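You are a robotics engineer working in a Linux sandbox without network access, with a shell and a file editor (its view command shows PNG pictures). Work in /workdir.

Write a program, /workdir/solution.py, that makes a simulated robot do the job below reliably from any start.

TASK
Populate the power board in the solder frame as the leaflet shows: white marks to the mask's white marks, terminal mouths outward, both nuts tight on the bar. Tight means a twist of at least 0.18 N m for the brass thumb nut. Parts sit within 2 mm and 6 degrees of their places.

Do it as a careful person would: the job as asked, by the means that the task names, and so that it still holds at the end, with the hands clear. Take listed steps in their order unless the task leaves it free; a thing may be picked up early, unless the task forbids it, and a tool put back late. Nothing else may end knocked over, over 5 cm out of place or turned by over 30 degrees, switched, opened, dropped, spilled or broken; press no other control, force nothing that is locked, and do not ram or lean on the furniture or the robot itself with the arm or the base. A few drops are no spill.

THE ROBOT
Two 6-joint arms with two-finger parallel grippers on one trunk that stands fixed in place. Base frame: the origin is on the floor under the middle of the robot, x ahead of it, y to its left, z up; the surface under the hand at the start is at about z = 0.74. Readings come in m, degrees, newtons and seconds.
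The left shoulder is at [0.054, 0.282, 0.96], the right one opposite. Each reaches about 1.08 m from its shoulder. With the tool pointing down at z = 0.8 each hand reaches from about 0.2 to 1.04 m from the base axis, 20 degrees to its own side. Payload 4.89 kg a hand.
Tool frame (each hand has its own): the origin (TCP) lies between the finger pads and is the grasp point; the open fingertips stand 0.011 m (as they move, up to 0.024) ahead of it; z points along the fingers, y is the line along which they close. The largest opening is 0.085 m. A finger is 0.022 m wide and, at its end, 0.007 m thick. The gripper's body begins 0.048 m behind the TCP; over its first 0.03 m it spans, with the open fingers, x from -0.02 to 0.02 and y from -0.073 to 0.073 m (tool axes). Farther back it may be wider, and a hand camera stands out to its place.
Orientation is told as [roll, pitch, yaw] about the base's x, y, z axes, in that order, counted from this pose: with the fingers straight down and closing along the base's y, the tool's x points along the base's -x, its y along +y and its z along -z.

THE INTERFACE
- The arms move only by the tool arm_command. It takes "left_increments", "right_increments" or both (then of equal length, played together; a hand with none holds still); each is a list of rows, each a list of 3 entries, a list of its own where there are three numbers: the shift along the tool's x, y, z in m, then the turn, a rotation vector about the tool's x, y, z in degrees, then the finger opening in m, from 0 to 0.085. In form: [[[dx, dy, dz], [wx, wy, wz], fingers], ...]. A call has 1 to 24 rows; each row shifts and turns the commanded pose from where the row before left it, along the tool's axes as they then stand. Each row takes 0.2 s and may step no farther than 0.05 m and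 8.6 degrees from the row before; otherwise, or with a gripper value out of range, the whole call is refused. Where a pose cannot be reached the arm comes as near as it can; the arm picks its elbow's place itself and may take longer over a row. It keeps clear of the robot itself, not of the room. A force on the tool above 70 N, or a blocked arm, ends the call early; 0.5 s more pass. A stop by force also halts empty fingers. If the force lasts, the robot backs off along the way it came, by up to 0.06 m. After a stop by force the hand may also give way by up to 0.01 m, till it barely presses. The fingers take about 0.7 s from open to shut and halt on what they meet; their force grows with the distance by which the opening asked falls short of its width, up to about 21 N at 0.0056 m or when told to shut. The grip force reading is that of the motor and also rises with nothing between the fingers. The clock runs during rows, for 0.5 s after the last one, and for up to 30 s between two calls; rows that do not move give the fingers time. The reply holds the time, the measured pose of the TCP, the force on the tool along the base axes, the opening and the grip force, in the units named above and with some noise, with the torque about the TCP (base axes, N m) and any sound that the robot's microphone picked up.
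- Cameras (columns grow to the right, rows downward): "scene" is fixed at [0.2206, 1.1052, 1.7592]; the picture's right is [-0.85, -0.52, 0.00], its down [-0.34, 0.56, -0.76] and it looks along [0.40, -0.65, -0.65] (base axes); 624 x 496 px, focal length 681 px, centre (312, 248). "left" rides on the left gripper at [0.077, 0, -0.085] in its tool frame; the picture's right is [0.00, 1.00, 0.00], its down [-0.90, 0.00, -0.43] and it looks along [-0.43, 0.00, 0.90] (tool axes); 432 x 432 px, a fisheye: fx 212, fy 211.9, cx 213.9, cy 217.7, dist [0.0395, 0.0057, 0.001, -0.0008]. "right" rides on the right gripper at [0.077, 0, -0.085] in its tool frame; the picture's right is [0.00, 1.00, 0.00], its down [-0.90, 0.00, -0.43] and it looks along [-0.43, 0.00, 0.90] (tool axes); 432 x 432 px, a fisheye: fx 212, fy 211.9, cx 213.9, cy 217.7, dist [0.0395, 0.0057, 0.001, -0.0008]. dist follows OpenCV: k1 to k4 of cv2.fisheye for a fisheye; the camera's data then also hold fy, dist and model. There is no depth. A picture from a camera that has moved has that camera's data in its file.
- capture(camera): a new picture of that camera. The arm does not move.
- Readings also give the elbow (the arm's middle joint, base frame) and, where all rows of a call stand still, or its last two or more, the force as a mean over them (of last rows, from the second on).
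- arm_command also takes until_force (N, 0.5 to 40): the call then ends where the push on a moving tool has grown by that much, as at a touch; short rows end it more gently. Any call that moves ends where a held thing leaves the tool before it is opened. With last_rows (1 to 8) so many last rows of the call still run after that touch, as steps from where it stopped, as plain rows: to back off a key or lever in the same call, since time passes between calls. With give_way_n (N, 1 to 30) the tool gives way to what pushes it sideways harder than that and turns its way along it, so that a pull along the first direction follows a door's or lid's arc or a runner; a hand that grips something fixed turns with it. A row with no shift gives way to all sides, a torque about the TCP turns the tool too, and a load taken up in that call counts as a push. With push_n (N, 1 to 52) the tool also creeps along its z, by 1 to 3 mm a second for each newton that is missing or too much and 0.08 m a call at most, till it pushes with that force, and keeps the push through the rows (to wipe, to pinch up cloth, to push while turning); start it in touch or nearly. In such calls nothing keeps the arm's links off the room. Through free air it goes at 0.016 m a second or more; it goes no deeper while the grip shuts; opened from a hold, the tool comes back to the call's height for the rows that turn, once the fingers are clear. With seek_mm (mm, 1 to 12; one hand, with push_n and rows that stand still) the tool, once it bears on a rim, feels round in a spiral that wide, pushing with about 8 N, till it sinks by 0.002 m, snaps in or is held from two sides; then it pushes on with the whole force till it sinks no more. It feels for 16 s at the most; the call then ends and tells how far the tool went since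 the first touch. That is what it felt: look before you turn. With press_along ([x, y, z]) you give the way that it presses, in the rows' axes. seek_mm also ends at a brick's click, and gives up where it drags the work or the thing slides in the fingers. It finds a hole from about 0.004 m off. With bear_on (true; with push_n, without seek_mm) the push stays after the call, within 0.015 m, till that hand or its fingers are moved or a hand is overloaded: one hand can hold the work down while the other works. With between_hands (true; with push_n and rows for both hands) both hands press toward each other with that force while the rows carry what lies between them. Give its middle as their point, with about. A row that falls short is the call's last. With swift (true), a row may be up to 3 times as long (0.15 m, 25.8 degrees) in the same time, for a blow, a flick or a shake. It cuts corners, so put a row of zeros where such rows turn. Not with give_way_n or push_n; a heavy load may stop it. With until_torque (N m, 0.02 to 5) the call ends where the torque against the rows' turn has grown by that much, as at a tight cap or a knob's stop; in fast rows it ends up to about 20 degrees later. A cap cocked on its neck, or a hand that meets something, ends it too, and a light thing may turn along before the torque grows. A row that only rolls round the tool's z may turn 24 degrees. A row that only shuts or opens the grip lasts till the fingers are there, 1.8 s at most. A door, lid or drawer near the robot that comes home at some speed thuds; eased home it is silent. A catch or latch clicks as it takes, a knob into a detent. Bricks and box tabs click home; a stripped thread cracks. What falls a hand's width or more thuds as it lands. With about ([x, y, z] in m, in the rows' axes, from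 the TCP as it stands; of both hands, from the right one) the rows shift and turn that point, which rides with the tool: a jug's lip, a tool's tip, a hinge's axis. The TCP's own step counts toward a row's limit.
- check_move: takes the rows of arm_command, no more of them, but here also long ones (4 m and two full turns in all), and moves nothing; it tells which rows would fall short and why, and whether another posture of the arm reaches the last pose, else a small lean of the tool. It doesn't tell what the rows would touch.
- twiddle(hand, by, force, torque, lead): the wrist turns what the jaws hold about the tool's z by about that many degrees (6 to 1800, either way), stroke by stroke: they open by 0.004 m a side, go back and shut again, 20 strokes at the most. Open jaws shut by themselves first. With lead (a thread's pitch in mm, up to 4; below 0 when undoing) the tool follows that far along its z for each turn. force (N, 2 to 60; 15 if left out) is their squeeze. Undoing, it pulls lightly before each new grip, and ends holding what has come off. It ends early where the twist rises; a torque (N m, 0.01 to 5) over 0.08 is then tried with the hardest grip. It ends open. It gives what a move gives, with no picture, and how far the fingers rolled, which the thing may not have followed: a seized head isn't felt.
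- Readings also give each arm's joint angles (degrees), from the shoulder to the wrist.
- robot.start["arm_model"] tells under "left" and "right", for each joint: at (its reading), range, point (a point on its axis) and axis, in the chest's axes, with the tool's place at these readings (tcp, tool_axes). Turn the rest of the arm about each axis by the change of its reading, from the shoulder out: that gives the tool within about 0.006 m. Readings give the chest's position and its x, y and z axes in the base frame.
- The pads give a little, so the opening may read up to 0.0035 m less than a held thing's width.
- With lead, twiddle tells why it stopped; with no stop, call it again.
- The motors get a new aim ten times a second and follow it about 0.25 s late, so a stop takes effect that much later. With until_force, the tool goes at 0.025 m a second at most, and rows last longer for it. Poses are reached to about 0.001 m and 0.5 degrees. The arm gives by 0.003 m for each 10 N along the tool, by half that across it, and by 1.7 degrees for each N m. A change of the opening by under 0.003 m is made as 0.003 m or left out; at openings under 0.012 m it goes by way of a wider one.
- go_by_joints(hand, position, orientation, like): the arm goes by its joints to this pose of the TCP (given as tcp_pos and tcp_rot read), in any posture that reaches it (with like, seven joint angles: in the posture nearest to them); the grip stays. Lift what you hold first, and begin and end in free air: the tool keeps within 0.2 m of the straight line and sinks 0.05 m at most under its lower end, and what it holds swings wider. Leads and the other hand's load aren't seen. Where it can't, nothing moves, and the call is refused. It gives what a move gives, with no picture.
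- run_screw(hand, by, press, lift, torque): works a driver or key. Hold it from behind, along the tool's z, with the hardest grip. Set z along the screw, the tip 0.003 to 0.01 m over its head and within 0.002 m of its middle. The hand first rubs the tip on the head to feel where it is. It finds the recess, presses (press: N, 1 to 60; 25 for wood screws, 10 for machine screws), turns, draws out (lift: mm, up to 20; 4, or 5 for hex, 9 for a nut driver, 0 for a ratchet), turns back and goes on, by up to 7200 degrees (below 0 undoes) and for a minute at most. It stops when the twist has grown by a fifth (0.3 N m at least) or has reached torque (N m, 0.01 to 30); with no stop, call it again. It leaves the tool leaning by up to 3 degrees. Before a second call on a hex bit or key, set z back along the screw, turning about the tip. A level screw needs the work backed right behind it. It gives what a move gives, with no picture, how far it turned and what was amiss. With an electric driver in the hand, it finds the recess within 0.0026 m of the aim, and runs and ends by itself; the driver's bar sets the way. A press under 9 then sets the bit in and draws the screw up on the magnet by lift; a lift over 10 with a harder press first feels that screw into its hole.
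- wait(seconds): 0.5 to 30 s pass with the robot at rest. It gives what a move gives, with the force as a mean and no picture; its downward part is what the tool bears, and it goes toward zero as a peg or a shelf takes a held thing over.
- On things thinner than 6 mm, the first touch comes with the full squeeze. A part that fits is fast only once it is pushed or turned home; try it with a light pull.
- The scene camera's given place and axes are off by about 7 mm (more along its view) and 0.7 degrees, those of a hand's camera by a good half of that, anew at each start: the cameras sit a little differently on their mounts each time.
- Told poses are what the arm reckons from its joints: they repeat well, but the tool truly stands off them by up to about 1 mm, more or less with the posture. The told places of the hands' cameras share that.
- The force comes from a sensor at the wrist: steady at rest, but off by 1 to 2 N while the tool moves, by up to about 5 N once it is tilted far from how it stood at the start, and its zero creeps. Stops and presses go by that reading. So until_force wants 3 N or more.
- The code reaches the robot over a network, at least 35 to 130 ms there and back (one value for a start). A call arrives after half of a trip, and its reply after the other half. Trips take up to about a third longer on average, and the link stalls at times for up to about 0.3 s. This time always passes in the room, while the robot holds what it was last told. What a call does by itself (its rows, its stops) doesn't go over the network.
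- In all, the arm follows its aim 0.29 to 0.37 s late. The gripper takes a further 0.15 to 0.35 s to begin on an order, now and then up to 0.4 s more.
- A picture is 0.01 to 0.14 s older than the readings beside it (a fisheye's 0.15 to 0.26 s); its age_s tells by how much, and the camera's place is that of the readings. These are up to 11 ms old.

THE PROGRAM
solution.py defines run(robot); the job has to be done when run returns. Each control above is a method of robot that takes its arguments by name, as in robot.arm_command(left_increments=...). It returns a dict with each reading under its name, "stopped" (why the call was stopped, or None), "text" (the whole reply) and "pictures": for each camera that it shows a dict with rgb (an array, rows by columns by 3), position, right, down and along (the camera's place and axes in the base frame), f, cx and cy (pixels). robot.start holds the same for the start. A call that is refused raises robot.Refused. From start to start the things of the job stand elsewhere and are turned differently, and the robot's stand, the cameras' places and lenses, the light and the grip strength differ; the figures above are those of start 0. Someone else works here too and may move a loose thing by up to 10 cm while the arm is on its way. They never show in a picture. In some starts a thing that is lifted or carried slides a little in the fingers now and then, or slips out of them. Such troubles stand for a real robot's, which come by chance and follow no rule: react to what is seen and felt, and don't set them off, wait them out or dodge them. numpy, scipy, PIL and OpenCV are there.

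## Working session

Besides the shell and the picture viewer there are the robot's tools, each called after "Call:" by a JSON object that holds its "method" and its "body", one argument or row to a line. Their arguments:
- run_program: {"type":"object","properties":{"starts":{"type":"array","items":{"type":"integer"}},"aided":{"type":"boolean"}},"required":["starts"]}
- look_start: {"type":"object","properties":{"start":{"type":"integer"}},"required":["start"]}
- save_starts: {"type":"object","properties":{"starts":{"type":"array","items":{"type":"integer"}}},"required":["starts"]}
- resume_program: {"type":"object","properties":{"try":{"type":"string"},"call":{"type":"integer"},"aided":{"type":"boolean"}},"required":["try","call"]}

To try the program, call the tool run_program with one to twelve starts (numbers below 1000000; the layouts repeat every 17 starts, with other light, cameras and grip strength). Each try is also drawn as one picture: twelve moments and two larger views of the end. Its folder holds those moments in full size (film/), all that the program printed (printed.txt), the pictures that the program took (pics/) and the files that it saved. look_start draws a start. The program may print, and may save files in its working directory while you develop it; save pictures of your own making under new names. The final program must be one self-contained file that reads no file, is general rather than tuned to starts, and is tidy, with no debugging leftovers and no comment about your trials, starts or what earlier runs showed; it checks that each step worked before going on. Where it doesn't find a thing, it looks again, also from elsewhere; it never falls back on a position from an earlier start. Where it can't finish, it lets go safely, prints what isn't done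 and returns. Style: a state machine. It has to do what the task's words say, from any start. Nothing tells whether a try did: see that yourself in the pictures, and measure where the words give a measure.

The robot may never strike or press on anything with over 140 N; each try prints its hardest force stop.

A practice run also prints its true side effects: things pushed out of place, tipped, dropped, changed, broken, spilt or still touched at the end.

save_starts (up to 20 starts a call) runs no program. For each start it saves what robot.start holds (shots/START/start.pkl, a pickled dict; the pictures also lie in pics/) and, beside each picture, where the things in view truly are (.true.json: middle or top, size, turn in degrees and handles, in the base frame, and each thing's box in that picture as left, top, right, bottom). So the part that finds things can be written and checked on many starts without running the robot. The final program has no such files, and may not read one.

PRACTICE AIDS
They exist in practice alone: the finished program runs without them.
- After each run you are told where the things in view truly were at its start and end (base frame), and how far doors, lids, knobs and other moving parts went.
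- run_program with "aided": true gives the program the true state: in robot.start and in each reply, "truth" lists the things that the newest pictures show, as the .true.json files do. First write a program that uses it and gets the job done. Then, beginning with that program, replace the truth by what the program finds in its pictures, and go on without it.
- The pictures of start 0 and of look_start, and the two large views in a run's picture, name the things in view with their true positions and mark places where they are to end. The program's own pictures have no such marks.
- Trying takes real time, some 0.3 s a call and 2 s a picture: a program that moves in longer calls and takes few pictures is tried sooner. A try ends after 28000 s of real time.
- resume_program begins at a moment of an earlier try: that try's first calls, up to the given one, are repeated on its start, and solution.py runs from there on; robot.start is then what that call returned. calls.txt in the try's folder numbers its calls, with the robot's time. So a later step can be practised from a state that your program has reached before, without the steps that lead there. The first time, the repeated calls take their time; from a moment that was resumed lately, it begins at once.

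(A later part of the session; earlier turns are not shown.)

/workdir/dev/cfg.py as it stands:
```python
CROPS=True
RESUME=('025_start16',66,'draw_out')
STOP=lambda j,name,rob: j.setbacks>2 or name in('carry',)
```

```bash
cd /workdir; cat src/f_world.py
```

```text
# ---------------------------------------------------------------- what is known of the table

ROUGH, FINE, SEATED = 4 * MM, 0.8 * MM, 0.2 * MM
FARTHEST = 1.1
HEIGHTS = (0.0, 0.012, 0.024, 0.036, 0.048)
LARGE = {FRAME: 1, BOARD: 1, MASK: 1, BAR: 1, FOAM: 2}


class Thing:
    """One thing on the table; doubt is how far off its pose may be, seat its pose in the frame once it is put in."""

    def __init__(self, kind, T, doubt=ROUGH):
        self.kind, self.T, self.doubt = kind, T, doubt
        self.seat, self.merit, self.sureness = None, 1.0, 0.0

    @property
    def at(self):
        return self.T[:3, 3]

    def bodies(self):
        return [put(self.T, solid) for solid in self.kind.solids]

    def distance(self, point):
        """How far its outline, seen from above, is from a point (below 0 inside)."""
        rim = put(self.T, self.kind.corners)[:, :2].astype(np.float32)
        return -cv2.pointPolygonTest(rim[hull_order(rim)], tuple(np.float64(point[:2])), True)


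def level(T, height):
    return flat(T[0, 3], T[1, 3], TABLE + height, yaw_of(T))


def views_of(point, views, count=4):
    """The nearest views that show this point."""
    shown = [view for view in views if view.clear(view.project(np.array([point])))[0]
             and unit(point - view.eye) @ view.T[:3, 2] > 0.6]
    return sorted(shown, key=lambda view: np.linalg.norm(view.eye - point))[:count]


def fit_mount(T, views):
    """From one camera's views of the frame near T: the share of edges that agree, its pose, the camera's correction."""
    def fit(start):
        x, share = fit_outline(views, FRAME.edges, lambda x, k: start @ twist(x),
                               [0.005, 0.005, 0.0002, 0.001, 0.001, 0.03] + [0.004] * 3 + [0.01] * 3,
                               (12, 8, 5, 3, 2, 1.5), lambda x: twist(x[6:]))
        return share, level(start @ twist(x), 0.0), twist(x[6:])

    fits = [fit(start) for start in T @ FRAME.turns]
    for way in range(0, 360, 60):
        if max(share for share, _, _ in fits) < 0.72:
            fits += [fit(shift(0.008 * around(float(way))) @ start) for start in T @ FRAME.turns]
    return max(fits, key=lambda item: item[0])


class World:
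    def __init__(self):
        self.things = []
        self.table = np.ones(CHART_SHAPE, bool)
        self.leaflet = shift(9, 0, 0)

    def all(self, kind):
        return [thing for thing in self.things if thing.kind is kind]

    def loose_parts(self):
        return [thing for thing in self.things if thing.kind in PARTS and thing.seat is None]

    @property
    def frame(self):
        return self.all(FRAME)[0]

    def fit_frame(self, views, rough=False):
        """Refit the frame, by its mask once that is in, and carry along what sits in it; False if it is not there."""
        guide = next((mask for mask in self.all(MASK) if mask.seat is not None), self.frame)
        seat = np.eye(4) if guide.seat is None else guide.seat
        guide.T = level(guide.T, seat[2, 3])
        if self.fit_large(guide, views, rough) < 0.5:
            return False
        self.move_frame(guide.T @ inv(seat))
        return True

    def move_frame(self, T):
        self.frame.T = T
        for thing in self.things:
            if thing.seat is not None:
                thing.T = T @ thing.seat

    def heights(self, things):
        """A chart of the height of these things' tops."""
        image = np.zeros(CHART_SHAPE, np.float32)
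        for body in sorted((body for thing in things for body in thing.bodies()), key=lambda body: body[:, 2].max()):
            paint(image, np.eye(4), body, float(body[:, 2].max() - TABLE))
        return image

    def ground(self):
        """A chart of the height of the plates that a part may lie on."""
        image = self.heights([thing for thing in self.things if thing.kind in LARGE])
        return cv2.morphologyEx(np.minimum(image, MASK_TOP * MM), cv2.MORPH_OPEN, disc(0.006))

    def leaflet_room(self, points):
        """How far points are from the leaning leaflet."""
        p = put(inv(self.leaflet), points)
        return np.maximum.reduce([abs(p[..., 0]) - LEAFLET_WIDTH * MM / 2, p[..., 2] - LEAFLET_HEIGHT * MM,
                                  p[..., 2] * LEAFLET_RUN / LEAFLET_HEIGHT - p[..., 1]])

    def unhidden(self, views, point, skip=None):
        """The views, with all that may stand between the camera and a small thing at this point marked as blocked."""
        walls = []
        for thing in self.things:
            if thing is not skip and thing.distance(point) < 0.07:
                for body in thing.bodies():
                    planes = ConvexHull(body).equations
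                    walls.append((body, planes[np.argmax(planes @ [*point, 1])]))
        return [view.without([body for body, wall in walls if wall @ [*view.eye, 1] < 0]) for view in views]

    def uncovered(self, views, large):
        """The views, with all that stands higher than a large thing's plate marked as blocked."""
        plate = TABLE if large.kind is FRAME else large.bodies()[0][:, 2].max()
        bodies = [body for thing in self.things if thing is not large and large.distance(thing.at) < 0.05
                  for body in thing.bodies() if body[:, 2].max() > plate]
        return [view.without(bodies) for view in views]

    def map_table(self, views):
        """Find the foot of the leaflet, and the cells of the chart that are table top in front of it."""
        bare = cv2.morphologyEx((chart(views, 0.0, "table") > 0).astype(np.uint8), cv2.MORPH_OPEN, disc(0.002))
        _, labels, stats, _ = cv2.connectedComponentsWithStats(cv2.morphologyEx(bare, cv2.MORPH_CLOSE, disc(0.006)))
        top = labels == 1 + np.argmax(stats[1:, cv2.CC_STAT_AREA])
        self.table = cv2.fillConvexPoly(np.zeros_like(bare), cv2.convexHull(cv2.findNonZero(bare * top)), 1)
        white = np.where(self.table, chart(views, 0.0, "white"), -1).astype(np.float32)
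        T, score = match_shape(white, [slab(LEAFLET_WIDTH, 24, 0, 1, (0, 12)) * MM],
                               [slab(LEAFLET_WIDTH + 50, 36, 0, 1, (0, 6)) * MM], np.arange(-130, -49, 2))
        if score > 0.25:
            self.leaflet = T
        self.table = (self.table > 0) & (self.leaflet_room(chart_points(0.0)) > 0.002)

    def fit_large(self, thing, views, rough=False):
        """Fit a large thing that lies level; returns the share of its edges that agree."""
        views = self.uncovered(views, thing)
        play, reaches_px = (0.005, (8, 5, 3, 2, 1.5)) if rough else (0.002, (4, 3, 2, 1.5))
        T, share = refine(thing.kind, thing.T, views, (play, play, 0.0005), (0.003, 0.003, 0.03), reaches_px)
        if share >= 0.5:
            thing.T = T
        return share

    def fit_leaning(self, thing, views, play, lean, reaches_px):
        """A pose of a large thing that is free to lean, and the share of its edges that agree. The bar won't roll."""
        spread = [play] * 3 + [0.003 if thing.kind is BAR else lean, lean, lean]
        x, share = fit_outline(self.uncovered(views, thing), thing.kind.edges, lambda x, k: thing.T @ twist(x),
                               spread, reaches_px)
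        return thing.T @ twist(x), share

    def fit_loose(self, thing, views):
        """Fit a large thing that may have come to lie on something; returns the share of its edges that agree."""
        share = self.fit_large(thing, views, True)
        T, free_share = self.fit_leaning(thing, views, 0.006, 0.08, (12, 8, 5, 3, 2, 1.5))
        if free_share > max(share + 0.08, 0.5):
            thing.T, share = T, free_share
        return share

    def in_window(self, thing):
        """Does a part reach down into the mask?"""
        return thing.kind in PARTS and put(thing.T, np.vstack(thing.kind.solids))[:, 2].min() < TABLE + 16 * MM and any(
            mask.seat is not None and mask.distance(thing.at) < -0.008 for mask in self.all(MASK))

    def tray_of(self, thing):
        """The foam tray that a part's leads may stick in, or None."""
        tips = np.vstack([put(T, thing.kind.tips) for T in thing.T @ thing.kind.turns])
        tips = tips[tips[:, 2] > TABLE + 3 * MM]
        return next((tray for tray in self.all(FOAM) if inside(tray.bodies()[0], tips, 1.5 * MM).any()), None)

    def outline_views(self, views, thing):
        """The views, with all that may hide a part's outline marked as blocked."""
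        views, sunk = self.unhidden(views, thing.at, thing), put(thing.T, np.vstack(thing.kind.solids))
        sunk[:, 2] = np.minimum(sunk[:, 2], TABLE + (MASK_TOP - 1) * MM)
        return [view.without([sunk], 0) for view in views] if self.in_window(thing) else views

    def confirm(self, thing, view):
        """Is the thing still where it was seen? Its place is set right by this one view."""
        views = self.uncovered([view], thing) if thing.kind in LARGE else self.unhidden([view], thing.at, thing)
        T, share = refine(thing.kind, thing.T, views, (MM, MM, 0.3 * MM), (0.005, 0.005, 0.02))
        looks = 0.1 if thing.kind in LARGE else likeness(thing.kind, T, views)[0]
        if share + 0.2 * looks < 0.52 or looks < 0.05 or outline_gap(thing.kind, T, thing.T) > 3.5 * MM:
            return False
        thing.T = T
        return True

    def fit_sunk(self, thing, views, askew=False):
        """Fit a part that stands in a window or on a post, or may hang there askew; False if it is not there."""
        kind, outlines = thing.kind, self.outline_views(views, thing)
        T, share = refine(kind, thing.T, outlines, (0.3 * MM, 0.3 * MM, 2 * MM), 0.02, (6, 4, 3, 2, 1.5))
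        leans = [(0, 0)] + [(12, way) for way in range(0, 360, 60)]
        for lift, (lean, way) in product((3, 7) if askew and share < 0.6 else (), leans):
            start = nudged(thing.T, np.r_[0, 0, lift * MM, np.radians(lean) * around(float(way))])
            other, more = refine(kind, start, outlines, 2 * MM, 0.1)
            T, share = (other, more - 0.12) if more - 0.12 > share else (T, share)
        if share < (0.45 if len(views) == 1 else 0.37) or likeness(kind, T, outlines).mean() < 0:
            return False
        thing.T, thing.sureness = (T, 9.0) if kind is NUT else orient(kind, T, self.unhidden(views, thing.at, thing))
        return True

    def misplacement(self, thing, seat, views):
        """How far (m) the views show the thing beside or above this pose in the frame, and by how many degrees
        turned; None if they don't show it there."""
        kind = thing.kind
        thing.T = self.frame.T @ seat
        if not self.fit_frame(views) and kind is not MASK:
            return None
        goal = thing.T = self.frame.T @ seat
        if kind in LARGE:
            T, share = self.fit_leaning(thing, views, 1.5 * MM, 0.02, (6, 4, 3, 2, 1.5))
            if share < 0.45:
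                return None
            thing.T, thing.sureness = T, 9.0
        elif not self.fit_sunk(thing, views):
            return None
        off = put(thing.T, kind.solids[0]) - put(goal, kind.solids[0]) if kind in LARGE else [thing.at - goal[:3, 3]]
        return (max(np.linalg.norm(np.mean(off, 0)[:2]), np.max(off, 0)[2] - MM),
                min(angle_between(thing.T @ turn(Z, yaw), goal) for yaw in kind.alike))

    def find_large(self, kind, views, heights=(0.0,)):
        """Look for the things of a large kind on the whole table, lying at about one of these heights."""
        self.things = [thing for thing in self.things if thing.kind is not kind]
        charts = [np.where(self.table, chart(views, height + kind.solids[0][:, 2].max() - kind.bottom, kind.colour), -1)
                  .astype(np.float32) for height in heights]
        fit = self.fit_loose if len(heights) > 1 else partial(self.fit_large, rough=True)
        for _ in range(LARGE[kind]):
            rivals = []
            for height, evidence in zip(heights, charts):
                T, score = match_flat(kind, evidence)
                near = views_of(T[:3, 3], views) or views
                for half in kind.turns if score >= 0.25 else ():
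                    thing = Thing(kind, raised(T, height) @ half)
                    rivals.append((fit(thing, near) - 0.05 * (height > 0), thing, near))
            if rivals:
                _, thing, near = max(rivals, key=lambda rival: rival[0])
                thing.T = orient(kind, thing.T, near)[0]
                self.things.append(thing)
                paint(charts[0], thing.T, kind.corners, -1.0)

    def fit_part(self, thing, views):
        """Refit a part where it was last seen; False if the pictures do not all show it there."""
        views = self.outline_views(views_of(thing.at, views, 5), thing)
        if not views:
            return True
        T, share = refine(thing.kind, thing.T, views, thing.doubt + MM, 60 * thing.doubt, (3, 2, 1.5))
        looks = likeness(thing.kind, T, views).min()
        if share + 0.2 * looks < 0.57 or looks < 0.15:
            return False
        thing.T = T
        return True

    def identify(self, colour, point, views, doubt):
        """The part of this colour that best explains what shows near a point, or None."""
        views = views_of(point, views)
        if len(views) < 2:
            return None
        views_at = partial(self.unhidden, views)
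        ground = self.ground()
        floor, ground = (float(image[chart_cells(point)]) for image in (ground, cv2.dilate(ground, disc(0.016))))
        fits = [(*locate_part(kind, views_at, point, floor, ground), kind) for kind in PARTS
                if kind.shades[0] == colour or kind is PURPLE and colour == "black"]
        T, merit, kind = max(fits, key=lambda fit: fit[1])
        taken = [body for thing in self.things if thing.distance(T[:3, 3]) < 0 and (thing.kind in LARGE or thing.doubt < ROUGH)
                 for body in thing.bodies()]
        if merit < (1.0 if doubt == FINE else 0.92) or any(inside(body, T[None, :3, 3], MM)[0] for body in taken):
            return None
        thing = Thing(kind, T, doubt)
        thing.merit = merit
        thing.T, thing.sureness = orient(kind, T, views_at(thing.at))
        return thing

    def spots(self, views, colour, centre, radius, faintest=0.43):
        """The middles of the patches within the radius that have this colour and no known cause."""
        ground = self.ground() + 0.008
        points = chart_points(ground)
        area = (np.linalg.norm(points[..., :2] - centre[:2], axis=2) < radius) & (points[..., 0] < FARTHEST)
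        known = [body for thing in self.things if thing.distance(centre) < radius + 0.05
                 for body, shade in zip(thing.bodies(), thing.kind.shades)
                 if thing.kind in PARTS or set(shade.split()) & set(colour.split())]
        evidence = chart([view.without(known, 3) for view in views], ground, colour, 0.55 if radius > 0.5 else 0.3)
        area &= cv2.erode(self.table.astype(np.uint8), disc(0.01)) > 0
        patches = cv2.morphologyEx(((evidence > 0) & area).astype(np.float32), cv2.MORPH_CLOSE, disc(0.002))
        smooth = cv2.GaussianBlur(patches, (0, 0), 2.8)
        peaks = (smooth > faintest) & (smooth >= cv2.dilate(smooth, disc(0.014)))
        return points[peaks][np.argsort(-smooth[peaks])]

    def find_parts(self, views, centre, radius, close=0.0):
        """Add the parts that show within the radius and are not known yet; the views are close-ups up to close."""
        for colour in dict.fromkeys(kind.colour for kind in (FILM, PURPLE, TRANSFORMER, NUT, CHOKE, BIG, TERMINAL)):
            tried = []
            for point in self.spots(views, colour, centre, radius):
                if (all(thing.distance(point) > 0.004 for thing in self.things if thing.kind in PARTS)
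                        and all(np.linalg.norm(point - other) > 0.012 for other in tried)):
                    tried.append(point)
                    doubt = FINE if np.linalg.norm((point - centre)[:2]) < close else ROUGH
                    thing = self.identify(colour.split()[0], point, views, doubt)
                    self.things += [thing] if thing else []

    def suspect(self, kind, views, centre, radius):
        """Take the plainest patches of a kind's colour that nothing explains for such parts, until a closer look."""
        for point in self.spots(views, kind.colour, centre, radius, 0.3)[:3]:
            if all(thing.distance(point) > 0.004 for thing in self.things if thing.kind in PARTS):
                self.things.append(Thing(kind, shift(point)))
                self.things[-1].merit = 0.5

    def renew(self, views, centre, close):
        """Bring the loose parts near a point up to date from close-ups of it."""
        for thing in self.loose_parts():
            if np.linalg.norm((thing.at - centre)[:2]) < close and not (thing.doubt == FINE and self.fit_part(thing, views)):
                self.things.remove(thing)
        self.find_parts(views, centre, close + 0.07, close + 0.01)


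class Relief:
    """For each height near a place: how far each spot is from the things that stand that high."""

    STEP, HALF, FAR = 0.5 * MM, 320, 12 * MM

    def __init__(self, world, centre, skip=None):
        self.world, self.corner = world, centre[:2] - self.HALF * self.STEP
        blocks = sorted(((body[:, 2].max() + thing.doubt + MM, body, thing.doubt) for thing in world.things
                         if thing is not skip and thing.distance(centre) < 0.17 for body in thing.bodies()),
                        key=lambda item: -item[0])
        layers = [np.full((2 * self.HALF,) * 2, self.FAR, np.float16)]
        for _, body, doubt in blocks:
            cells = ((body[:, :2] - self.corner) / self.STEP)[:, ::-1]
            free = np.ones(layers[0].shape, np.uint8)
            cv2.fillPoly(free, [np.round(cells[hull_order(cells)] * 8).astype(np.int32)], 0, shift=3)
            room = cv2.distanceTransform(free, cv2.DIST_L2, 5) * self.STEP - doubt
            layers.append(np.minimum(layers[-1], np.minimum(room, self.FAR).astype(np.float16)))
        self.layers = np.array(layers + [-layers[0]])
        self.depths = -np.array([top for top, _, _ in blocks] + [TABLE + 0.8 * MM])

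    def room(self, tools, points):
        """For a stack of tool poses, the least room beside these points of the tool."""
        p = points.astype(np.float32) @ tools[:, :3, :3].transpose(0, 2, 1).astype(np.float32)
        p += tools[:, None, :3, 3]
        cells = np.clip((p[..., :2] - self.corner) / self.STEP + 0.5, 0, 2 * self.HALF - 1).astype(np.int32)
        room = self.layers[np.searchsorted(self.depths, -p[..., 2]), cells[..., 0], cells[..., 1]].min(1)
        return np.minimum(room, self.world.leaflet_room(p[:, ::3]).min(1) - 0.008)
```

```bash
cd /workdir; cat src/d_kinds.py; cat dev/harness.py
```

```text
# ---------------------------------------------------------------- what the things look like (sizes in mm)

LEAD = 4.5
WHITE, DARK = (1, 1, 1), (-1, -1, -1)
HALF_TURNS = [np.eye(4), turn(Z, 180), turn(X, 180), turn(Y, 180)]
BOX_RESTS = [np.eye(4), turn(X, 90), turn(Y, 90)]


def brick(width, depth, height, at=(0, 0, 0)):
    return block((-width / 2, width / 2), (-depth / 2, depth / 2), (-height / 2, height / 2)) + at


def slab(width, depth, z0, z1, at=(0, 0)):
    return brick(width, depth, z1 - z0, (*at, (z0 + z1) / 2))


class Cue:
    """A sign of how a thing is turned: some spots are lighter than others by about step (below 0: are not)."""

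    def __init__(self, light, dark, normal, step=60.0, image="light", slack=-0.2):
        self.light, self.dark = np.array(light) * MM, np.array(dark) * MM
        self.normal, self.step, self.image, self.slack = np.array(normal, float), step, image, slack
        self.middle = self.light.mean(0)

    def judge(self, views, T):
        """For a stack of poses: near 1 where the sign shows, below 0 where it should show and does not."""
        total, weights = 0.0, 0.25
        for view in views:
            ray = view.eye - T[:, :3, :3] @ self.middle - T[:, :3, 3]
            weight = np.clip(np.sum(unit(ray) * (T[:, :3, :3] @ self.normal), 1) + self.slack, 0, 0.5)
            weight *= np.minimum(0.16 / np.linalg.norm(ray, axis=1), 1.2) ** 2
            levels = []
            for spots in (self.light, self.dark):
                uv = view.project(spots @ T[:, :3, :3].transpose(0, 2, 1) + T[:, None, :3, 3])
                clear = view.clear(uv)
                weight = weight * np.clip(2 * clear.mean(1) - 1, 0, 1)
                levels.append(np.sum(view.read(view.map(self.image), uv) * clear, 1) / np.maximum(clear.sum(1), 1))
            rise = (levels[0] - levels[1]) / self.step
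            total = total + weight * (np.clip(rise if self.step > 0 else 0.8 - abs(rise), -0.3, 1.3) - 0.3)
            weights = weights + weight
        return total / weights


class Stripe:
    """A white stripe on a round thing, about its -x: on a ring of spots it spans half degrees to either side."""

    STEP = 3
    TURNS = [flip @ turn(Z, angle) for flip in HALF_TURNS[::2] for angle in range(0, 360, 3)]

    def __init__(self, radius, heights, half, on_top=False):
        outward = around(np.arange(180.0, 540, self.STEP))[:, None]
        self.spots = (outward * radius + np.array(heights)[:, None] * Z) * MM
        self.normals, self.half = outward * 0 + Z if on_top else outward, round(half / self.STEP)

    def judge(self, views, T):
        """Like a cue's, for a pose in all TURNS."""
        return np.concatenate([self.votes(views, base) for base in T[::len(self.spots)]])

    def votes(self, views, T):
        def ahead(values, steps):
            return np.array([np.roll(values, -k) for k in steps])

        spots, total, weights = put(T, self.spots), 0.0, 0.25
        for view in views:
            uv, ray = view.project(spots), view.eye - spots
            clear = view.clear(uv)
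            light = np.sum(view.read(view.map("light"), uv) * clear, 1) / np.maximum(clear.sum(1), 1)
            seen = np.mean(clear * np.clip(np.sum(unit(ray) * (self.normals @ T[:3, :3].T), 2) - 0.45, 0, 0.4), 1)
            seen *= min(0.16 / np.linalg.norm(ray.mean((0, 1))), 1.2) ** 2
            for side in (1, -1):
                within, beyond = (side * (self.half + way * np.arange(1, 5)) for way in (-1, 1))
                rise = np.log(ahead(light, within).mean(0) + 15) - np.log(ahead(light, beyond).mean(0) + 15)
                weight = ahead(seen, np.r_[within[:2], beyond[:2]]).min(0) * (ahead(seen, [within[3], beyond[3]]).min(0) > 0)
                total, weights = total + weight * (np.clip(rise / 1.1, -0.3, 1.8) - 0.3), weights + weight
            dark = ahead(seen * np.clip((70 - light) / 30, 0, 1), range(2 - self.half, self.half - 1)).mean(0)
            total, weights = total - 2 * dark, weights + dark
        return total / weights


class Border:
    """A straight border of white print: its ends, the way out of the white, and its face's normal."""

    def __init__(self, start, end, outward, normal):
        self.points, self.outward, self.normal = np.linspace(start, end, 16) * MM, outward, normal
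        self.slack, self.steepest = ((-1, -0.5, 0, 0.5, 1), 0.3) if normal[2] else ((0,), 0.5)

    def contrast(self, view, T):
        """For a stack of poses: from 0 to 1, how sharply the picture steps from white to dark along the border."""
        def pixels(step):
            return view.project((self.points + step * self.outward) @ T[:, :3, :3].transpose(0, 2, 1) + T[:, None, :3, 3])

        uv, light = pixels(0.0), view.map("light")
        along = unit(uv[:, -1:] - uv[:, :1])
        out = along[..., ::-1] * [1, -1]
        out = out * np.sign(np.sum(out * (pixels(MM) - uv), -1, keepdims=True))
        ray = unit(view.eye - T[:, :3, :3] @ self.points.mean(0) - T[:, :3, 3])
        seen = view.clear(uv) * np.clip((np.sum(ray * (T[:, :3, :3] @ self.normal), 1) - self.steepest) * 12, 0, 1)[:, None]
        deep = view.read(light, pixels(-1.8 * MM))
        rises = [np.minimum(view.read(light, uv + (k - 0.8) * out), 1.3 * deep) - view.read(light, uv + (k + 0.8) * out)
                 for k in self.slack]
        return np.max([np.mean(seen * np.sqrt(np.clip(rise - 8, 0, 150) / 150), 1) for rise in rises], 0)


def lead_cue(leads, bottom):
    on = np.array([[x, y, bottom - z] for x, y in leads for z in (2.0, 2.8, 3.6)])
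    return Cue(on, np.vstack([on + 3.5 * X, on - 3.5 * X]), -Z, 25.0, "ridge", 0.25)


def band_cue(width, depth, top):
    across = np.linspace(-0.35, 0.35, 5) * depth
    return Cue(block(np.array([2.2, 3.8]) - width / 2, across, [top]),
               block([7.6 - width / 2, width / 2 - 1.8], across, [top]), Z, 0.7, "shade")


class Kind:
    """A sort of thing.

    solids: its convex pieces, with their shades; edges: what shows in a picture;
    colour: its colour names; pale: those of its print and its glints;
    turns: the turns that keep its outline, told apart by the cues; rests: how it may lie on a table;
    borders: the print that tells a round thing's turn more finely;
    faces: for each closing direction of a grip, the solid that the pads bear on (ends: the same for top and leads);
    alike: the turns about its upright axis that make no difference.
    """

    def __init__(self, name, colour, solids, edges=None, cues=(), turns=HALF_TURNS[:2], rests=BOX_RESTS[:1],
                 faces=(), leads=(), borders=(), pale="", alike=(0,), shades=None):
        self.name, self.colour, self.cues, self.rests = name, colour, cues, rests
        self.printed = " ".join([colour] + [word + "?" for word in pale.split()])
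        self.shades = shades or [colour.split()[0]] * len(solids)
        self.solids = [solid * MM for solid in solids]
        self.edges, self.borders = edges or [Body(solid) for solid in solids], list(borders)
        self.turns, self.alike, self.leads = np.array(turns), alike, leads
        self.faces = [(around(angle), solid * MM) for angle, solid in faces]
        corners = np.vstack(self.solids)
        self.bottom, self.top = corners[:, 2].min(), corners[:, 2].max()
        tips = [[x * MM, y * MM, self.bottom - LEAD * MM] for x, y in leads]
        self.corners, self.tips = np.vstack([corners] + tips), np.reshape(tips, (-1, 3))
        self.radius = np.linalg.norm(self.corners[:, :2], axis=1).max()
        self.round = len(faces) > 2
        self.ends = [(Z, self.corners)] if tips and cues else []


def box_part(name, colour, size, leads, cues, turns=HALF_TURNS, **more):
    body = brick(*size)
    return Kind(name, colour, [body], [Body(brick(*(np.array(size) - 0.4)))], cues + [lead_cue(leads, -size[2] / 2)],
                turns, BOX_RESTS, [(0, body), (90, body)], leads, **more)


def can_part(name, colour, diameter, height, pitch):
    r, h = diameter / 2, height / 2
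    body, leads = drum(r, -h, h, 48), [(-pitch, 0), (pitch, 0)]
    cues = [Stripe(r, np.linspace(6.5 - h, h - 2.5, 9), 30), Stripe(0.78 * r, [h], 42, True), lead_cue(leads, -h)]
    borders = [Border(around(180.0 + 30 * s) * r + (6 - h) * Z, around(180.0 + 30 * s) * r + (h - 2) * Z,
                      around(180.0 + 120 * s), around(180.0 + 30 * s)) for s in (1, -1)]
    borders.append(Border((-0.58 * r, -0.6 * r, h), (-0.58 * r, 0.6 * r, h), X, Z))
    return Kind(name, colour, [body], [Body(drum(r - 0.15, 0.1 - h, h - 0.1, 48))], cues, Stripe.TURNS, BOX_RESTS[:2],
                [(angle, body) for angle in range(0, 180, 15)], leads, borders, pale="white black")


def choke_part():
    base = slab(26, 17, -15.25, -6.25)
    ring = np.vstack([around(np.arange(0, 360, 12))[:, [0, 2, 1]] * (7.8 + 4.7 * np.cos(a)) + [0, 4.7 * np.sin(a), 2.75]
                      for a in np.radians(np.arange(-90, 91, 30))])
    disc = drum(12.5, -5, 5)[:, [0, 2, 1]] + [0, 0, 2.75]
    rests = [np.eye(4), turn(X, 102), turn(X, -102), turn(Y, 90), turn(Y, -90)]
    return Kind("choke", "black coil", [base, disc], [Body(base), Body(ring)], turns=HALF_TURNS[:1],
                rests=rests, faces=[(0, base), (90, disc)], leads=block((-8, 8), (-5, 5), [0])[:, :2],
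                pale="orange green", alike=(0, 180))


def terminal_part():
    poles = np.array([-7.5, 0, 7.5])
    cues = [Cue(block(poles, (-1.6, 1.6), [11]), np.vstack([block(poles, (-4.8, 4.8), [11]),
                block((-3.75, 3.75), (-2.6, 2.6), [11])]), Z, 0.25, "shade")]
    cues += [Cue(block(poles, [7.5 * side], (-4, 8)), block(poles, [7.5 * side], (2, 3.5)), side * Y, -0.5 * side, "shade")
             for side in (1, -1)]
    return box_part("terminal", "grey", (24, 15, 22), [(x, 2.5) for x in poles], cues,
                    [turn(Y, a) @ T for a in (0, 90) for T in HALF_TURNS])


def nut_part():
    head = drum(13, -5, 5)
    cues = [Cue(drum(4.6, z, z, 4), [[0, 0, z]], np.sign(z) * Z, 1.0, "brass") for z in (5, -11)]
    return Kind("nut", "brass", [head, drum(6, -11, -5)], [Body(drum(12.8, -5, 5))], cues, HALF_TURNS[::2],
                [turn(X, angle) for angle in (0, 180, 90, 55)], [(angle, head) for angle in range(0, 180, 30)],
                alike=range(0, 360, 30))


BIG = can_part("large capacitor", "black", 25, 35, 5)
PURPLE = can_part("purple capacitor", "purple", 18, 27, 3.75)
CHOKE, TERMINAL, NUT = choke_part(), terminal_part(), nut_part()
RELAY = box_part("relay", "black", (29, 14, 22), block((-10.6, 4, 10.5), (-3.8, 3.8), [0])[:, :2],
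                 [band_cue(29, 14, 11)], pale="white")
TRANSFORMER = box_part("transformer", "blue", (33, 28, 27), [(-10, -10), (-10, 10), (7, -10), (7, 10)],
                       [band_cue(33, 28, 13.5)], [turn(X, a) @ T for a in (0, 90) for T in HALF_TURNS], pale="white")
FILM = box_part("film capacitor", "red", (27, 12, 22), [(-11, 0), (11, 0)],
                [Cue(block(range(-8, 9, 2), [6 * s], (1.5, 2.8)), block(range(-8, 9, 2), [6 * s], (-1.5, -2.8)),
                     s * Y, 35.0) for s in (1, -1)], pale="pink white", alike=(0, 180))
PARTS = {CHOKE: 1, BIG: 2, FILM: 2, TRANSFORMER: 1, PURPLE: 2, TERMINAL: 2, RELAY: 2, NUT: 2}

# The frame's axes: x along its length, y away from the posts, z up from the table.
LEDGE, BOARD_TOP, PLATE_TOP, MASK_TOP, SHOULDER, BAR_TOP, STUD_TOP = 8.4, 10.0, 13.0, 18.0, 37.3, 47.3, 59.0
PITCH, THREAD = 1.0 * MM, 6.2 * MM
POSTS = [(-128, -44), (128, -44)]
PINS = [(-107.6, 36), (107.6, 36)]
HEAT_SINK = (0, 44)

# The leaflet's step, the part, the middle of its window, and the turn that brings mark to mark or mouth outward.
WINDOWS = [(4, CHOKE, (43, 43), 0), (4, BIG, (-43, 43), 90), (4, BIG, (-80, 43), 90),
           (5, FILM, (80, 43), 0), (5, FILM, (-30, 0), 90), (5, TRANSFORMER, (-70, 0), 0),
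           (6, PURPLE, (38, 0), 180), (6, PURPLE, (76, 0), 90),
           (7, TERMINAL, (-75, -44), 0), (7, TERMINAL, (75, -44), 0), (7, RELAY, (-26, -44), 0), (7, RELAY, (26, -44), 0)]


def window_outline(kind, at, yaw):
    width, depth = np.ptp(kind.solids[0][:, :2], axis=0) / MM + 0.6
    return circle(width, at) if kind.round else oblong(*((depth, width) if yaw % 180 else (width, depth)), at)


def frame_kind():
    posts = [drum(7.5, PLATE_TOP, SHOULDER, 24, at) for at in POSTS]
    solids = [slab(46, 148, 0, PLATE_TOP, (119 * s, 0)) for s in (1, -1)]
    solids += [slab(284, 14, 0, PLATE_TOP, (0, 67 * s)) for s in (1, -1)]
    solids += [slab(284, 10, 0, 19, (0, 79 * s)) for s in (1, -1)] + posts
    solids += [drum(2.6, SHOULDER, STUD_TOP, 8, at) for at in POSTS] + [drum(2, PLATE_TOP, 25, 8, at) for at in PINS]
    edges = [Rim(oblong(192, 120), [(0, 3), (0, 8)], DARK, hole=True)]
    edges += [Rim(oblong(284, 10, (0, 79 * s)), [(0, 19)], WHITE) for s in (1, -1)] + [Body(post) for post in posts]
    label = np.arange(-28, 29, 4)
    cues = [Cue(block(label, [79], [19]), block(label, [-79], [19]), Z),
            Cue(block((-128, 128), (-47, -41), [SHOULDER]), block((-128, 128), (47, 41), [SHOULDER]), Z)]
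    return Kind("frame", "slate", solids, edges, cues, shades=["black grey"] * 12)


def board_kind():
    sink = slab(34, 20, 1.6, 33.6, HEAT_SINK)
    spots = block((-12, -6, 0, 6, 12), (40, 44, 48), [12])
    return Kind("board", "green", [slab(200, 128, 0, 1.6), sink],
                [Rim(oblong(200, 128), [(0, 1.6), (0, 0)], None), Body(sink, DARK, 1.5)],
                [Cue(spots * [1, -1, 1], spots, Z, 30.0)], faces=[(0, sink), (90, sink)], shades=["green", "black grey"])


def mask_kind():
    knob = drum(10, 15, 35)
    edges = [Rim(oblong(230, 136), [(0, 5), (0, 0)], (1, 0, -1)), Body(knob, DARK, 1.2)]
    edges += [Rim(window_outline(*window[1:]), [(0, 2.6), (0, 0)], (1, 0, -1), hole=True) for window in WINDOWS]
    label = block(np.arange(-22, 23, 4), (-64.5, -59.5), [5])
    return Kind("mask", "orange", [slab(230, 136, 0, 5), knob], edges, [Cue(label, label * [1, -1, 1], Z)],
                faces=[(angle, knob) for angle in range(0, 180, 15)], shades=["orange", "black"])


def bar_kind():
    body = slab(274, 16, 0, 10)
    return Kind("bar", "blue", [body, slab(170, 12, -4, 0)], [Body(body, step=1.5)], turns=HALF_TURNS[:1],
                faces=[(90, slab(40, 16, 0, 10))], alike=(0, 180))


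FRAME, BOARD, MASK, BAR = frame_kind(), board_kind(), mask_kind(), bar_kind()
FOAM = Kind("foam", "pink", [slab(178, 116, 0, 11)], [Rim(oblong(170, 108), [(0, 11)], (0, -1, 0))],
            turns=HALF_TURNS[:1])
LEAFLET_WIDTH, LEAFLET_HEIGHT, LEAFLET_RUN = 427, 260, 150
# dev harness: records replies, logs states, snapshots the job. MODE in /workdir/dev/cfg.py
import io, os, builtins, traceback, zlib
exec(open('/workdir/dev/base.py').read())
CFG={}; exec(open('/workdir/dev/cfg.py').read(),CFG)
KINDS={k.name:k for k in list(PARTS)+list(LARGE)}
CLS=dict(Job=Job,Arm=Arm,World=World,Thing=Thing,Step=Step,Grips=Grips,View=View)
def _mk(n): return CLS[n].__new__(CLS[n])
class Pk(pickle.Pickler):
    def persistent_id(s,o):
        if isinstance(o,Kind): return ('kind',o.name)
        if isinstance(o,Rec): return ('robot',)
        if isinstance(o,type) and o.__name__ in CLS: return ('cls',o.__name__)
        if o is _mk: return ('mk',)
    def reducer_override(s,o):
        if type(o).__name__ in CLS and not isinstance(o,type): return _mk,(type(o).__name__,),o.__dict__
        return NotImplemented
def dumps(o): b=io.BytesIO(); Pk(b).dump(o); return zlib.compress(b.getvalue(),1)
def loads(b,robot):
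    u=pickle.Unpickler(io.BytesIO(zlib.decompress(b))); u.persistent_load=lambda p: KINDS[p[1]] if p[0]=='kind' else robot if p[0]=='robot' else _mk if p[0]=='mk' else CLS[p[1]]
    return u.load()
class Stop(BaseException): pass
class Refused_(Exception): pass
class Rec:
    def __init__(s,robot,n=0,replay=None):
        s.r,s.n,s.replay=robot,n,replay; s.clock=(robot.start['clock'] if robot else 0); s.truth={}
        s.start=robot.start if robot else replay[0][2]; s.Refused=robot.Refused if robot else Refused_
        s.f=open('calls.pkl','wb') if robot else None
        if robot: s.keep('start',{},s.start)
    def keep(s,name,kw,r):
        r=dict(r); r['pictures']={k:dict(p,rgb=cv2.imencode('.png',np.ascontiguousarray(p['rgb']))[1]) for k,p in (r.get('pictures') or {}).items() if name=='capture'}
        pickle.dump((s.n,name,kw,r),s.f); s.f.flush()
    def call(s,name,kw):
        if s.replay:
            if s.n+1 not in s.replay or s.replay[s.n+1][0]!=name: raise Stop('diverged at %d'%(s.n+1))
            s.n+=1; r=dict(s.replay[s.n][2]); r['pictures']={k:dict(p,rgb=cv2.imdecode(p['rgb'],1)) for k,p in r['pictures'].items()}
        else:
            r=getattr(s.r,name)(**kw); s.n+=1; s.keep(name,kw,r)
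        s.clock=r.get('clock',s.clock); s.last=r
        if name=='capture' and r.get('truth'): s.truth=r['truth']
        side=[k[:-11] for k in kw if k.endswith('_increments')]
        snd=[l for l in r['text'].split('\n') if 'sound' in l.lower() or 'hear' in l.lower() or 'microph' in l.lower()]
        if side and (r['stopped'] or snd): log('    #%d %s %s F%s %s %s'%(s.n,side[0],{k:v for k,v in kw.items() if 'incr' not in k and k!='press_along'},r[side[0]+'_contact_force'],(r['stopped'] or '')[:170].replace('stopped in ',''),snd or ''))
        return r
    def __getattr__(s,name):
        if name.startswith('__'): raise AttributeError(name)
        return lambda **kw: s.call(name,kw)
LOG=[None]; _print=builtins.print
def log(*a): _print(*a,file=LOG[0],flush=True)
print=log
def mm(v): return (np.array(v)*1000).round(1)
def six(T): return np.r_[T[:3,3]*1000,np.degrees(cv2.Rodrigues(T[:3,:3])[0].ravel())].round(1)
def tilt(T): return round(float(np.degrees(np.arccos(np.clip(abs(T[2,2]),0,1)))))
def show(t): return '%s@%s z%s x%s m%.2f s%.1f'%(t.kind.name,mm(t.at).round(),t.T[:3,2].round(2),t.T[:3,0].round(2),t.merit,t.sureness)
CROPS=[]
def hook(cls,name,after):
    f=getattr(cls,name)
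    def g(self,*a,**k):
        pre=copy.copy(getattr(a[0],'T',None)) if a and isinstance(a[0],Thing) else copy.copy(getattr(self,'grip',None))
        r=f(self,*a,**k); after(self,a,r,pre); return r
    setattr(cls,name,g)
def crop(views,T,kind,text,tools=None):
    if CFG.get('CROPS'):
        for i,v in enumerate(views):
            P=T if tools is None else tools[i]
            CROPS.append(zoom(v,P[:3,3],.065 if kind in PARTS else .3,CFG.get('SIZE',200),[(P,kind.edges+kind.borders)],put(P,[[-.008,0,kind.top]]),True,text))
def h_grip(a,args,r,pre):
    d=a.grip@inv(pre); log('    fit_grip',a.side,len(args[0]),'share %.2f'%r[0],'move',mm(a.grip[:3,3]-pre[:3,3]),six(d)[3:],'off',mm(r[1]),'gap',mm(a.gap))
    crop(args[0],None,a.held.kind,'grip #%d %.2f'%(a.robot.n,r[0]),[v.tool@a.grip if v.arm is a else shift(r[1])@a.held.T for v in args[0]])
hook(Arm,'fit_grip',h_grip)
hook(Arm,'feel',lambda a,args,r,pre: log('    feel short %.1f'%(r*1000),*args[1:]))
hook(Arm,'shut',lambda a,args,r,pre: log('    shut',r,'gap',mm(a.gap),'width',mm(args[1]),'F',a.force))
hook(World,'confirm',lambda w,a,r,pre:(log('    confirm',r,mm(a[0].at-pre[:3,3])),crop([a[1]],a[0].T,a[0].kind,'confirm %s'%r)))
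hook(World,'misplacement',lambda w,a,r,pre:(log('    sits',len(a[2]),r and '%.1fmm %.1fdeg'%(r[0]*1000,r[1]),six(a[0].T@inv(w.frame.T@a[1]))[3:],mm(a[0].at-(w.frame.T@a[1])[:3,3]),'s%.2f'%a[0].sureness),crop(a[2],a[0].T,a[0].kind,'sits')))
def h_truth(w,a,r,pre):
    tr=ROB[0].truth if ROB[0] else None
    if tr and a[0].kind in PARTS:
        t=min(tr,key=lambda t:np.linalg.norm(np.array(t['centre'])[:2]-a[0].at[:2])); g=w.frame.T@a[1]
        log('    TRUE',t['name'],mm(np.array(t['centre'])-g[:3,3]),'yaw-goal %.1f'%wrap(t['yaw']-yaw_of(g)),'tilt',t['tilt'])
ROB=[None]
hook(World,'misplacement',h_truth)
hook(World,'fit_large',lambda w,a,r,pre: log('    fit_large',a[0].kind.name,len(a[1]),'%.2f'%r,mm(a[0].at-pre[:3,3]),'yaw %.2f'%wrap(yaw_of(a[0].T)-yaw_of(pre))))
hook(World,'identify',lambda w,a,r,pre:(log('    identify',a[0],mm(a[1][:2]),r and show(r)),r and a[3]==FINE and crop(views_of(a[1],a[2]),r.T,r.kind,'id %.2f s%.1f'%(r.merit,r.sureness))))
hook(Job,'seat',lambda j,a,r,pre: log('    seat',r,'off',mm((j.arm.T-a[0])[:3,3]),'F',j.arm.force,'tilt',tilt(j.arm.T)))
hook(Job,'plan',lambda j,a,r,pre: r=='pick' and log('    plan',j.arm.side,'tilt',tilt(j.thing.T@j.grip.tools[0]),'w',mm(j.grip.widths),'merit',j.grip.merits.round(2),'spot',None if j.spot is None else mm(j.spot[:3,3])))
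hook(Job,'calibrate',lambda j,a,r,pre: log('    mounts',*[(six(x.mount),x.cast) for x in j.arms.values()],'leaflet',mm(j.world.leaflet[:3,3]),'station',j.station,*['\n      '+show(t) for t in j.world.things if t.kind in LARGE]))
STATES='calibrate survey find_frame choose look plan pick draw_out look_again carry inspect hand_over put_in check straighten put_aside set_down take_nut tighten find_dropped recover finish'.split()+CFG.get('MORE',[])
SNAP=[None]; COUNT={}
def wrap_state(name):
    f=getattr(Job,name)
    def g(j):
        rob=j.arms['left'].robot; COUNT[name]=COUNT.get(name,0)+1
        if SNAP[0]: pickle.dump((rob.n,name,dumps(j)),SNAP[0]); SNAP[0].flush()
        ROB[0]=rob
        if name=='choose' and CFG.get('FIRST'): CFG['FIRST'](j,globals())
        if CFG.get('STOP') and CFG['STOP'](j,name,rob): raise Stop('stop rule')
        if CFG.get('SKIP') and name in('choose','look','look_again') and j.todo and j.step.tries>CFG['SKIP'] and not any(a.held for a in j.arms.values()):
            log('STOP SKIPPED',j.step.kind.name)
            if j.step.kind in LARGE: raise Stop('stuck')
            j.todo.pop(0); j.surveys=1; return 'choose'
        log('#%d t%.0f %s %s%s'%(rob.n,rob.clock,name.upper(),j.thing.kind.name if j.thing and name!='choose' else j.todo and j.step.kind.name,' (aside)'*j.aside))
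        return f(j)
    setattr(Job,name,g)
for _n in STATES: wrap_state(_n)
def stream(p):
    f=open(p,'rb')
    while True:
        try: yield pickle.load(f)
        except EOFError: return
def snapshot(rundir,n,robot,state=None):
    return loads([b for k,s,b in stream(f'/workdir/runs/{rundir}/snaps.pkl') if k==n and state in(None,s)][0],robot)
def drive(j):
    try: j.run()
    except Stop as e: log('STOP',e)
    except Exception: log(traceback.format_exc()); _print(traceback.format_exc()[-700:])
def run(robot):
    LOG[0]=open('log.txt','w'); SNAP[0]=open('snaps.pkl','wb'); t0=time.time(); c0=time.process_time()
    if robot.start['clock']>0.5:
        d,n,*s=CFG['RESUME']; rec=Rec(robot,n); j=snapshot(d,n,rec,*s)
        if CFG.get('TWEAK'): CFG['TWEAK'](j,globals())
    else: rec=Rec(robot); j=Job(rec)
    drive(j)
    if CROPS: pickle.dump([cv2.imencode('.png',c)[1] for c in CROPS],open('crops.pkl','wb'))
    _print('left',[s.kind.name for s in j.todo],'setbacks',j.setbacks,{k:v for k,v in COUNT.items() if k in('survey','find_frame','look_again','inspect','hand_over','put_aside','find_dropped','straighten','set_down')},'real %.0f cpu %.0f'%(time.time()-t0,time.process_time()-c0))
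def replay(rundir,n=0,state=None):
    calls={k:(name,kw,r) for k,name,kw,r in stream(f'/workdir/runs/{rundir}/calls.pkl')}; calls[0]=calls[min(calls)]
    rec=Rec(None,n,calls); return snapshot(rundir,n,rec,state)
_sp=Arm.spin
def _spin(a,poses,**o):
    M=a.torque[2]; r=_sp(a,poses,**o)
    if a.opening==0: log('    spin',len(poses),o.get('until_torque'),'stop' if r else '-','gap',mm(a.gap),'F',a.force,'Mz %.2f'%(a.torque[2]-M),'z %.1f'%(a.T[2,3]*1000),'tilt',tilt(a.T))
    return r
Arm.spin=_spin
Grips.rake=0.0

_ta=Arm.torque_about; TW=[]
def _tq(a,p):
    r=_ta(a,p); TW.append(r)
    if len(TW)==11: log('    twists',(TW-np.linspace(TW[0],TW[-1],11)).round(2),'idle %.2f %.2f'%(TW[0],TW[-1])); TW.clear()
    return r
Arm.torque_about=_tq
```

```bash
cd /workdir; cat > dev/cfg.py <<'E'
CROPS=True
SKIP=6
STOP=lambda j,name,rob: j.setbacks>6 or rob.clock>2900
E
cat dev/lg.sh; sh dev/lg.sh 023_start9 60 125 | cut -c1-220 | head -70
```

```text
#!/bin/bash
# short log: lg.sh RUN [from-call] [to-call]
awk -v a=${2:-0} -v b=${3:-99999} '/^#/{n=substr($1,2)+0} n>=a&&n<=b' /workdir/runs/$1/log.txt | sed -E 's/ row [0-9]+ \((left|right) hand\): / /; s/the force on the tool changed by as much as was asked.*/touch/; s/; the commanded pose.*//; s/large capacitor/big/g; s/ capacitor//g; s/off \[0\. 0\. 0\.\] //; s/ +/ /g; s/\[ /[/g; s/ \]/]/g' | grep -v -E "identify.*None|until_force.*touch|CARRY|CHOOSE|LOOK_AGAIN|PLAN " | cut -c1-140
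#65 t151 PUT_IN board
 fit_grip left 1 share 0.88 move [-0.2 0.3 -1.] [0. 0.2 0.3] gap 20.1
 feel short 3.6
 seat True off [0.5 0.2 2.1] F [0. 0.1 -0.9] tilt 0
#72 t166 CHECK board
 fit_large frame 1 0.97 [-0.2 -0.2 0.8] yaw -0.09
 sits 1 1.3mm 0.4deg [-0.1 0.4 0.] [0.1 -1.3 -1.5] s9.00
#73 t166 LOOK mask
 fit_large mask 3 0.65 [0. 0.9 -0.3] yaw 0.04
 identify grey [806. -176.] terminal@[809. -184. 755.] z[0.45 -0.77 0.46] x[0.75 0.6 0.28] m1.13 s0.1
 plan right tilt 20 w [20.] merit [1.5] spot None
#80 t183 PICK mask
 confirm True [0.4 1.1 -0.1]
 feel short -0.3
 shut True gap 19.5 width 20.0 F [0.2 0.8 0.9]
 fit_grip right 1 share 0.72 move [0.8 -0.3 -0.2] [-0.1 0. 0.1] gap 19.5
#88 t209 PUT_IN mask
 fit_grip right 1 share 0.59 move [0.2 0. 0.] [-0. 0. 0.] gap 19.5
 feel short 31.2
 seat False off [1.6 -0.4 29.7] F [0.5 0.9 -3.4] tilt 20
#93 t218 FIND_FRAME mask
 fit_large frame 3 0.82 [0.6 -0.1 0.7] yaw 0.11
#100 t235 PUT_IN mask
Setback in state put_in: the arm fell short
#102 t240 RECOVER mask
#105 t244 PUT_IN mask
Setback in state put_in: the arm fell short
#107 t246 RECOVER mask
#110 t250 PUT_IN mask
Setback in state put_in: the arm fell short
#112 t252 RECOVER mask
#115 t256 PUT_IN mask
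Setback in state put_in: the arm fell short
#117 t258 RECOVER mask
#118 t258 PUT_IN mask
Setback in state put_in: the arm fell short
#120 t260 RECOVER mask
#121 t261 PUT_IN mask
Setback in state put_in: the arm fell short
#123 t263 RECOVER mask
#124 t264 PUT_IN mask
Setback in state put_in: the arm fell short
STOP stop rule
```

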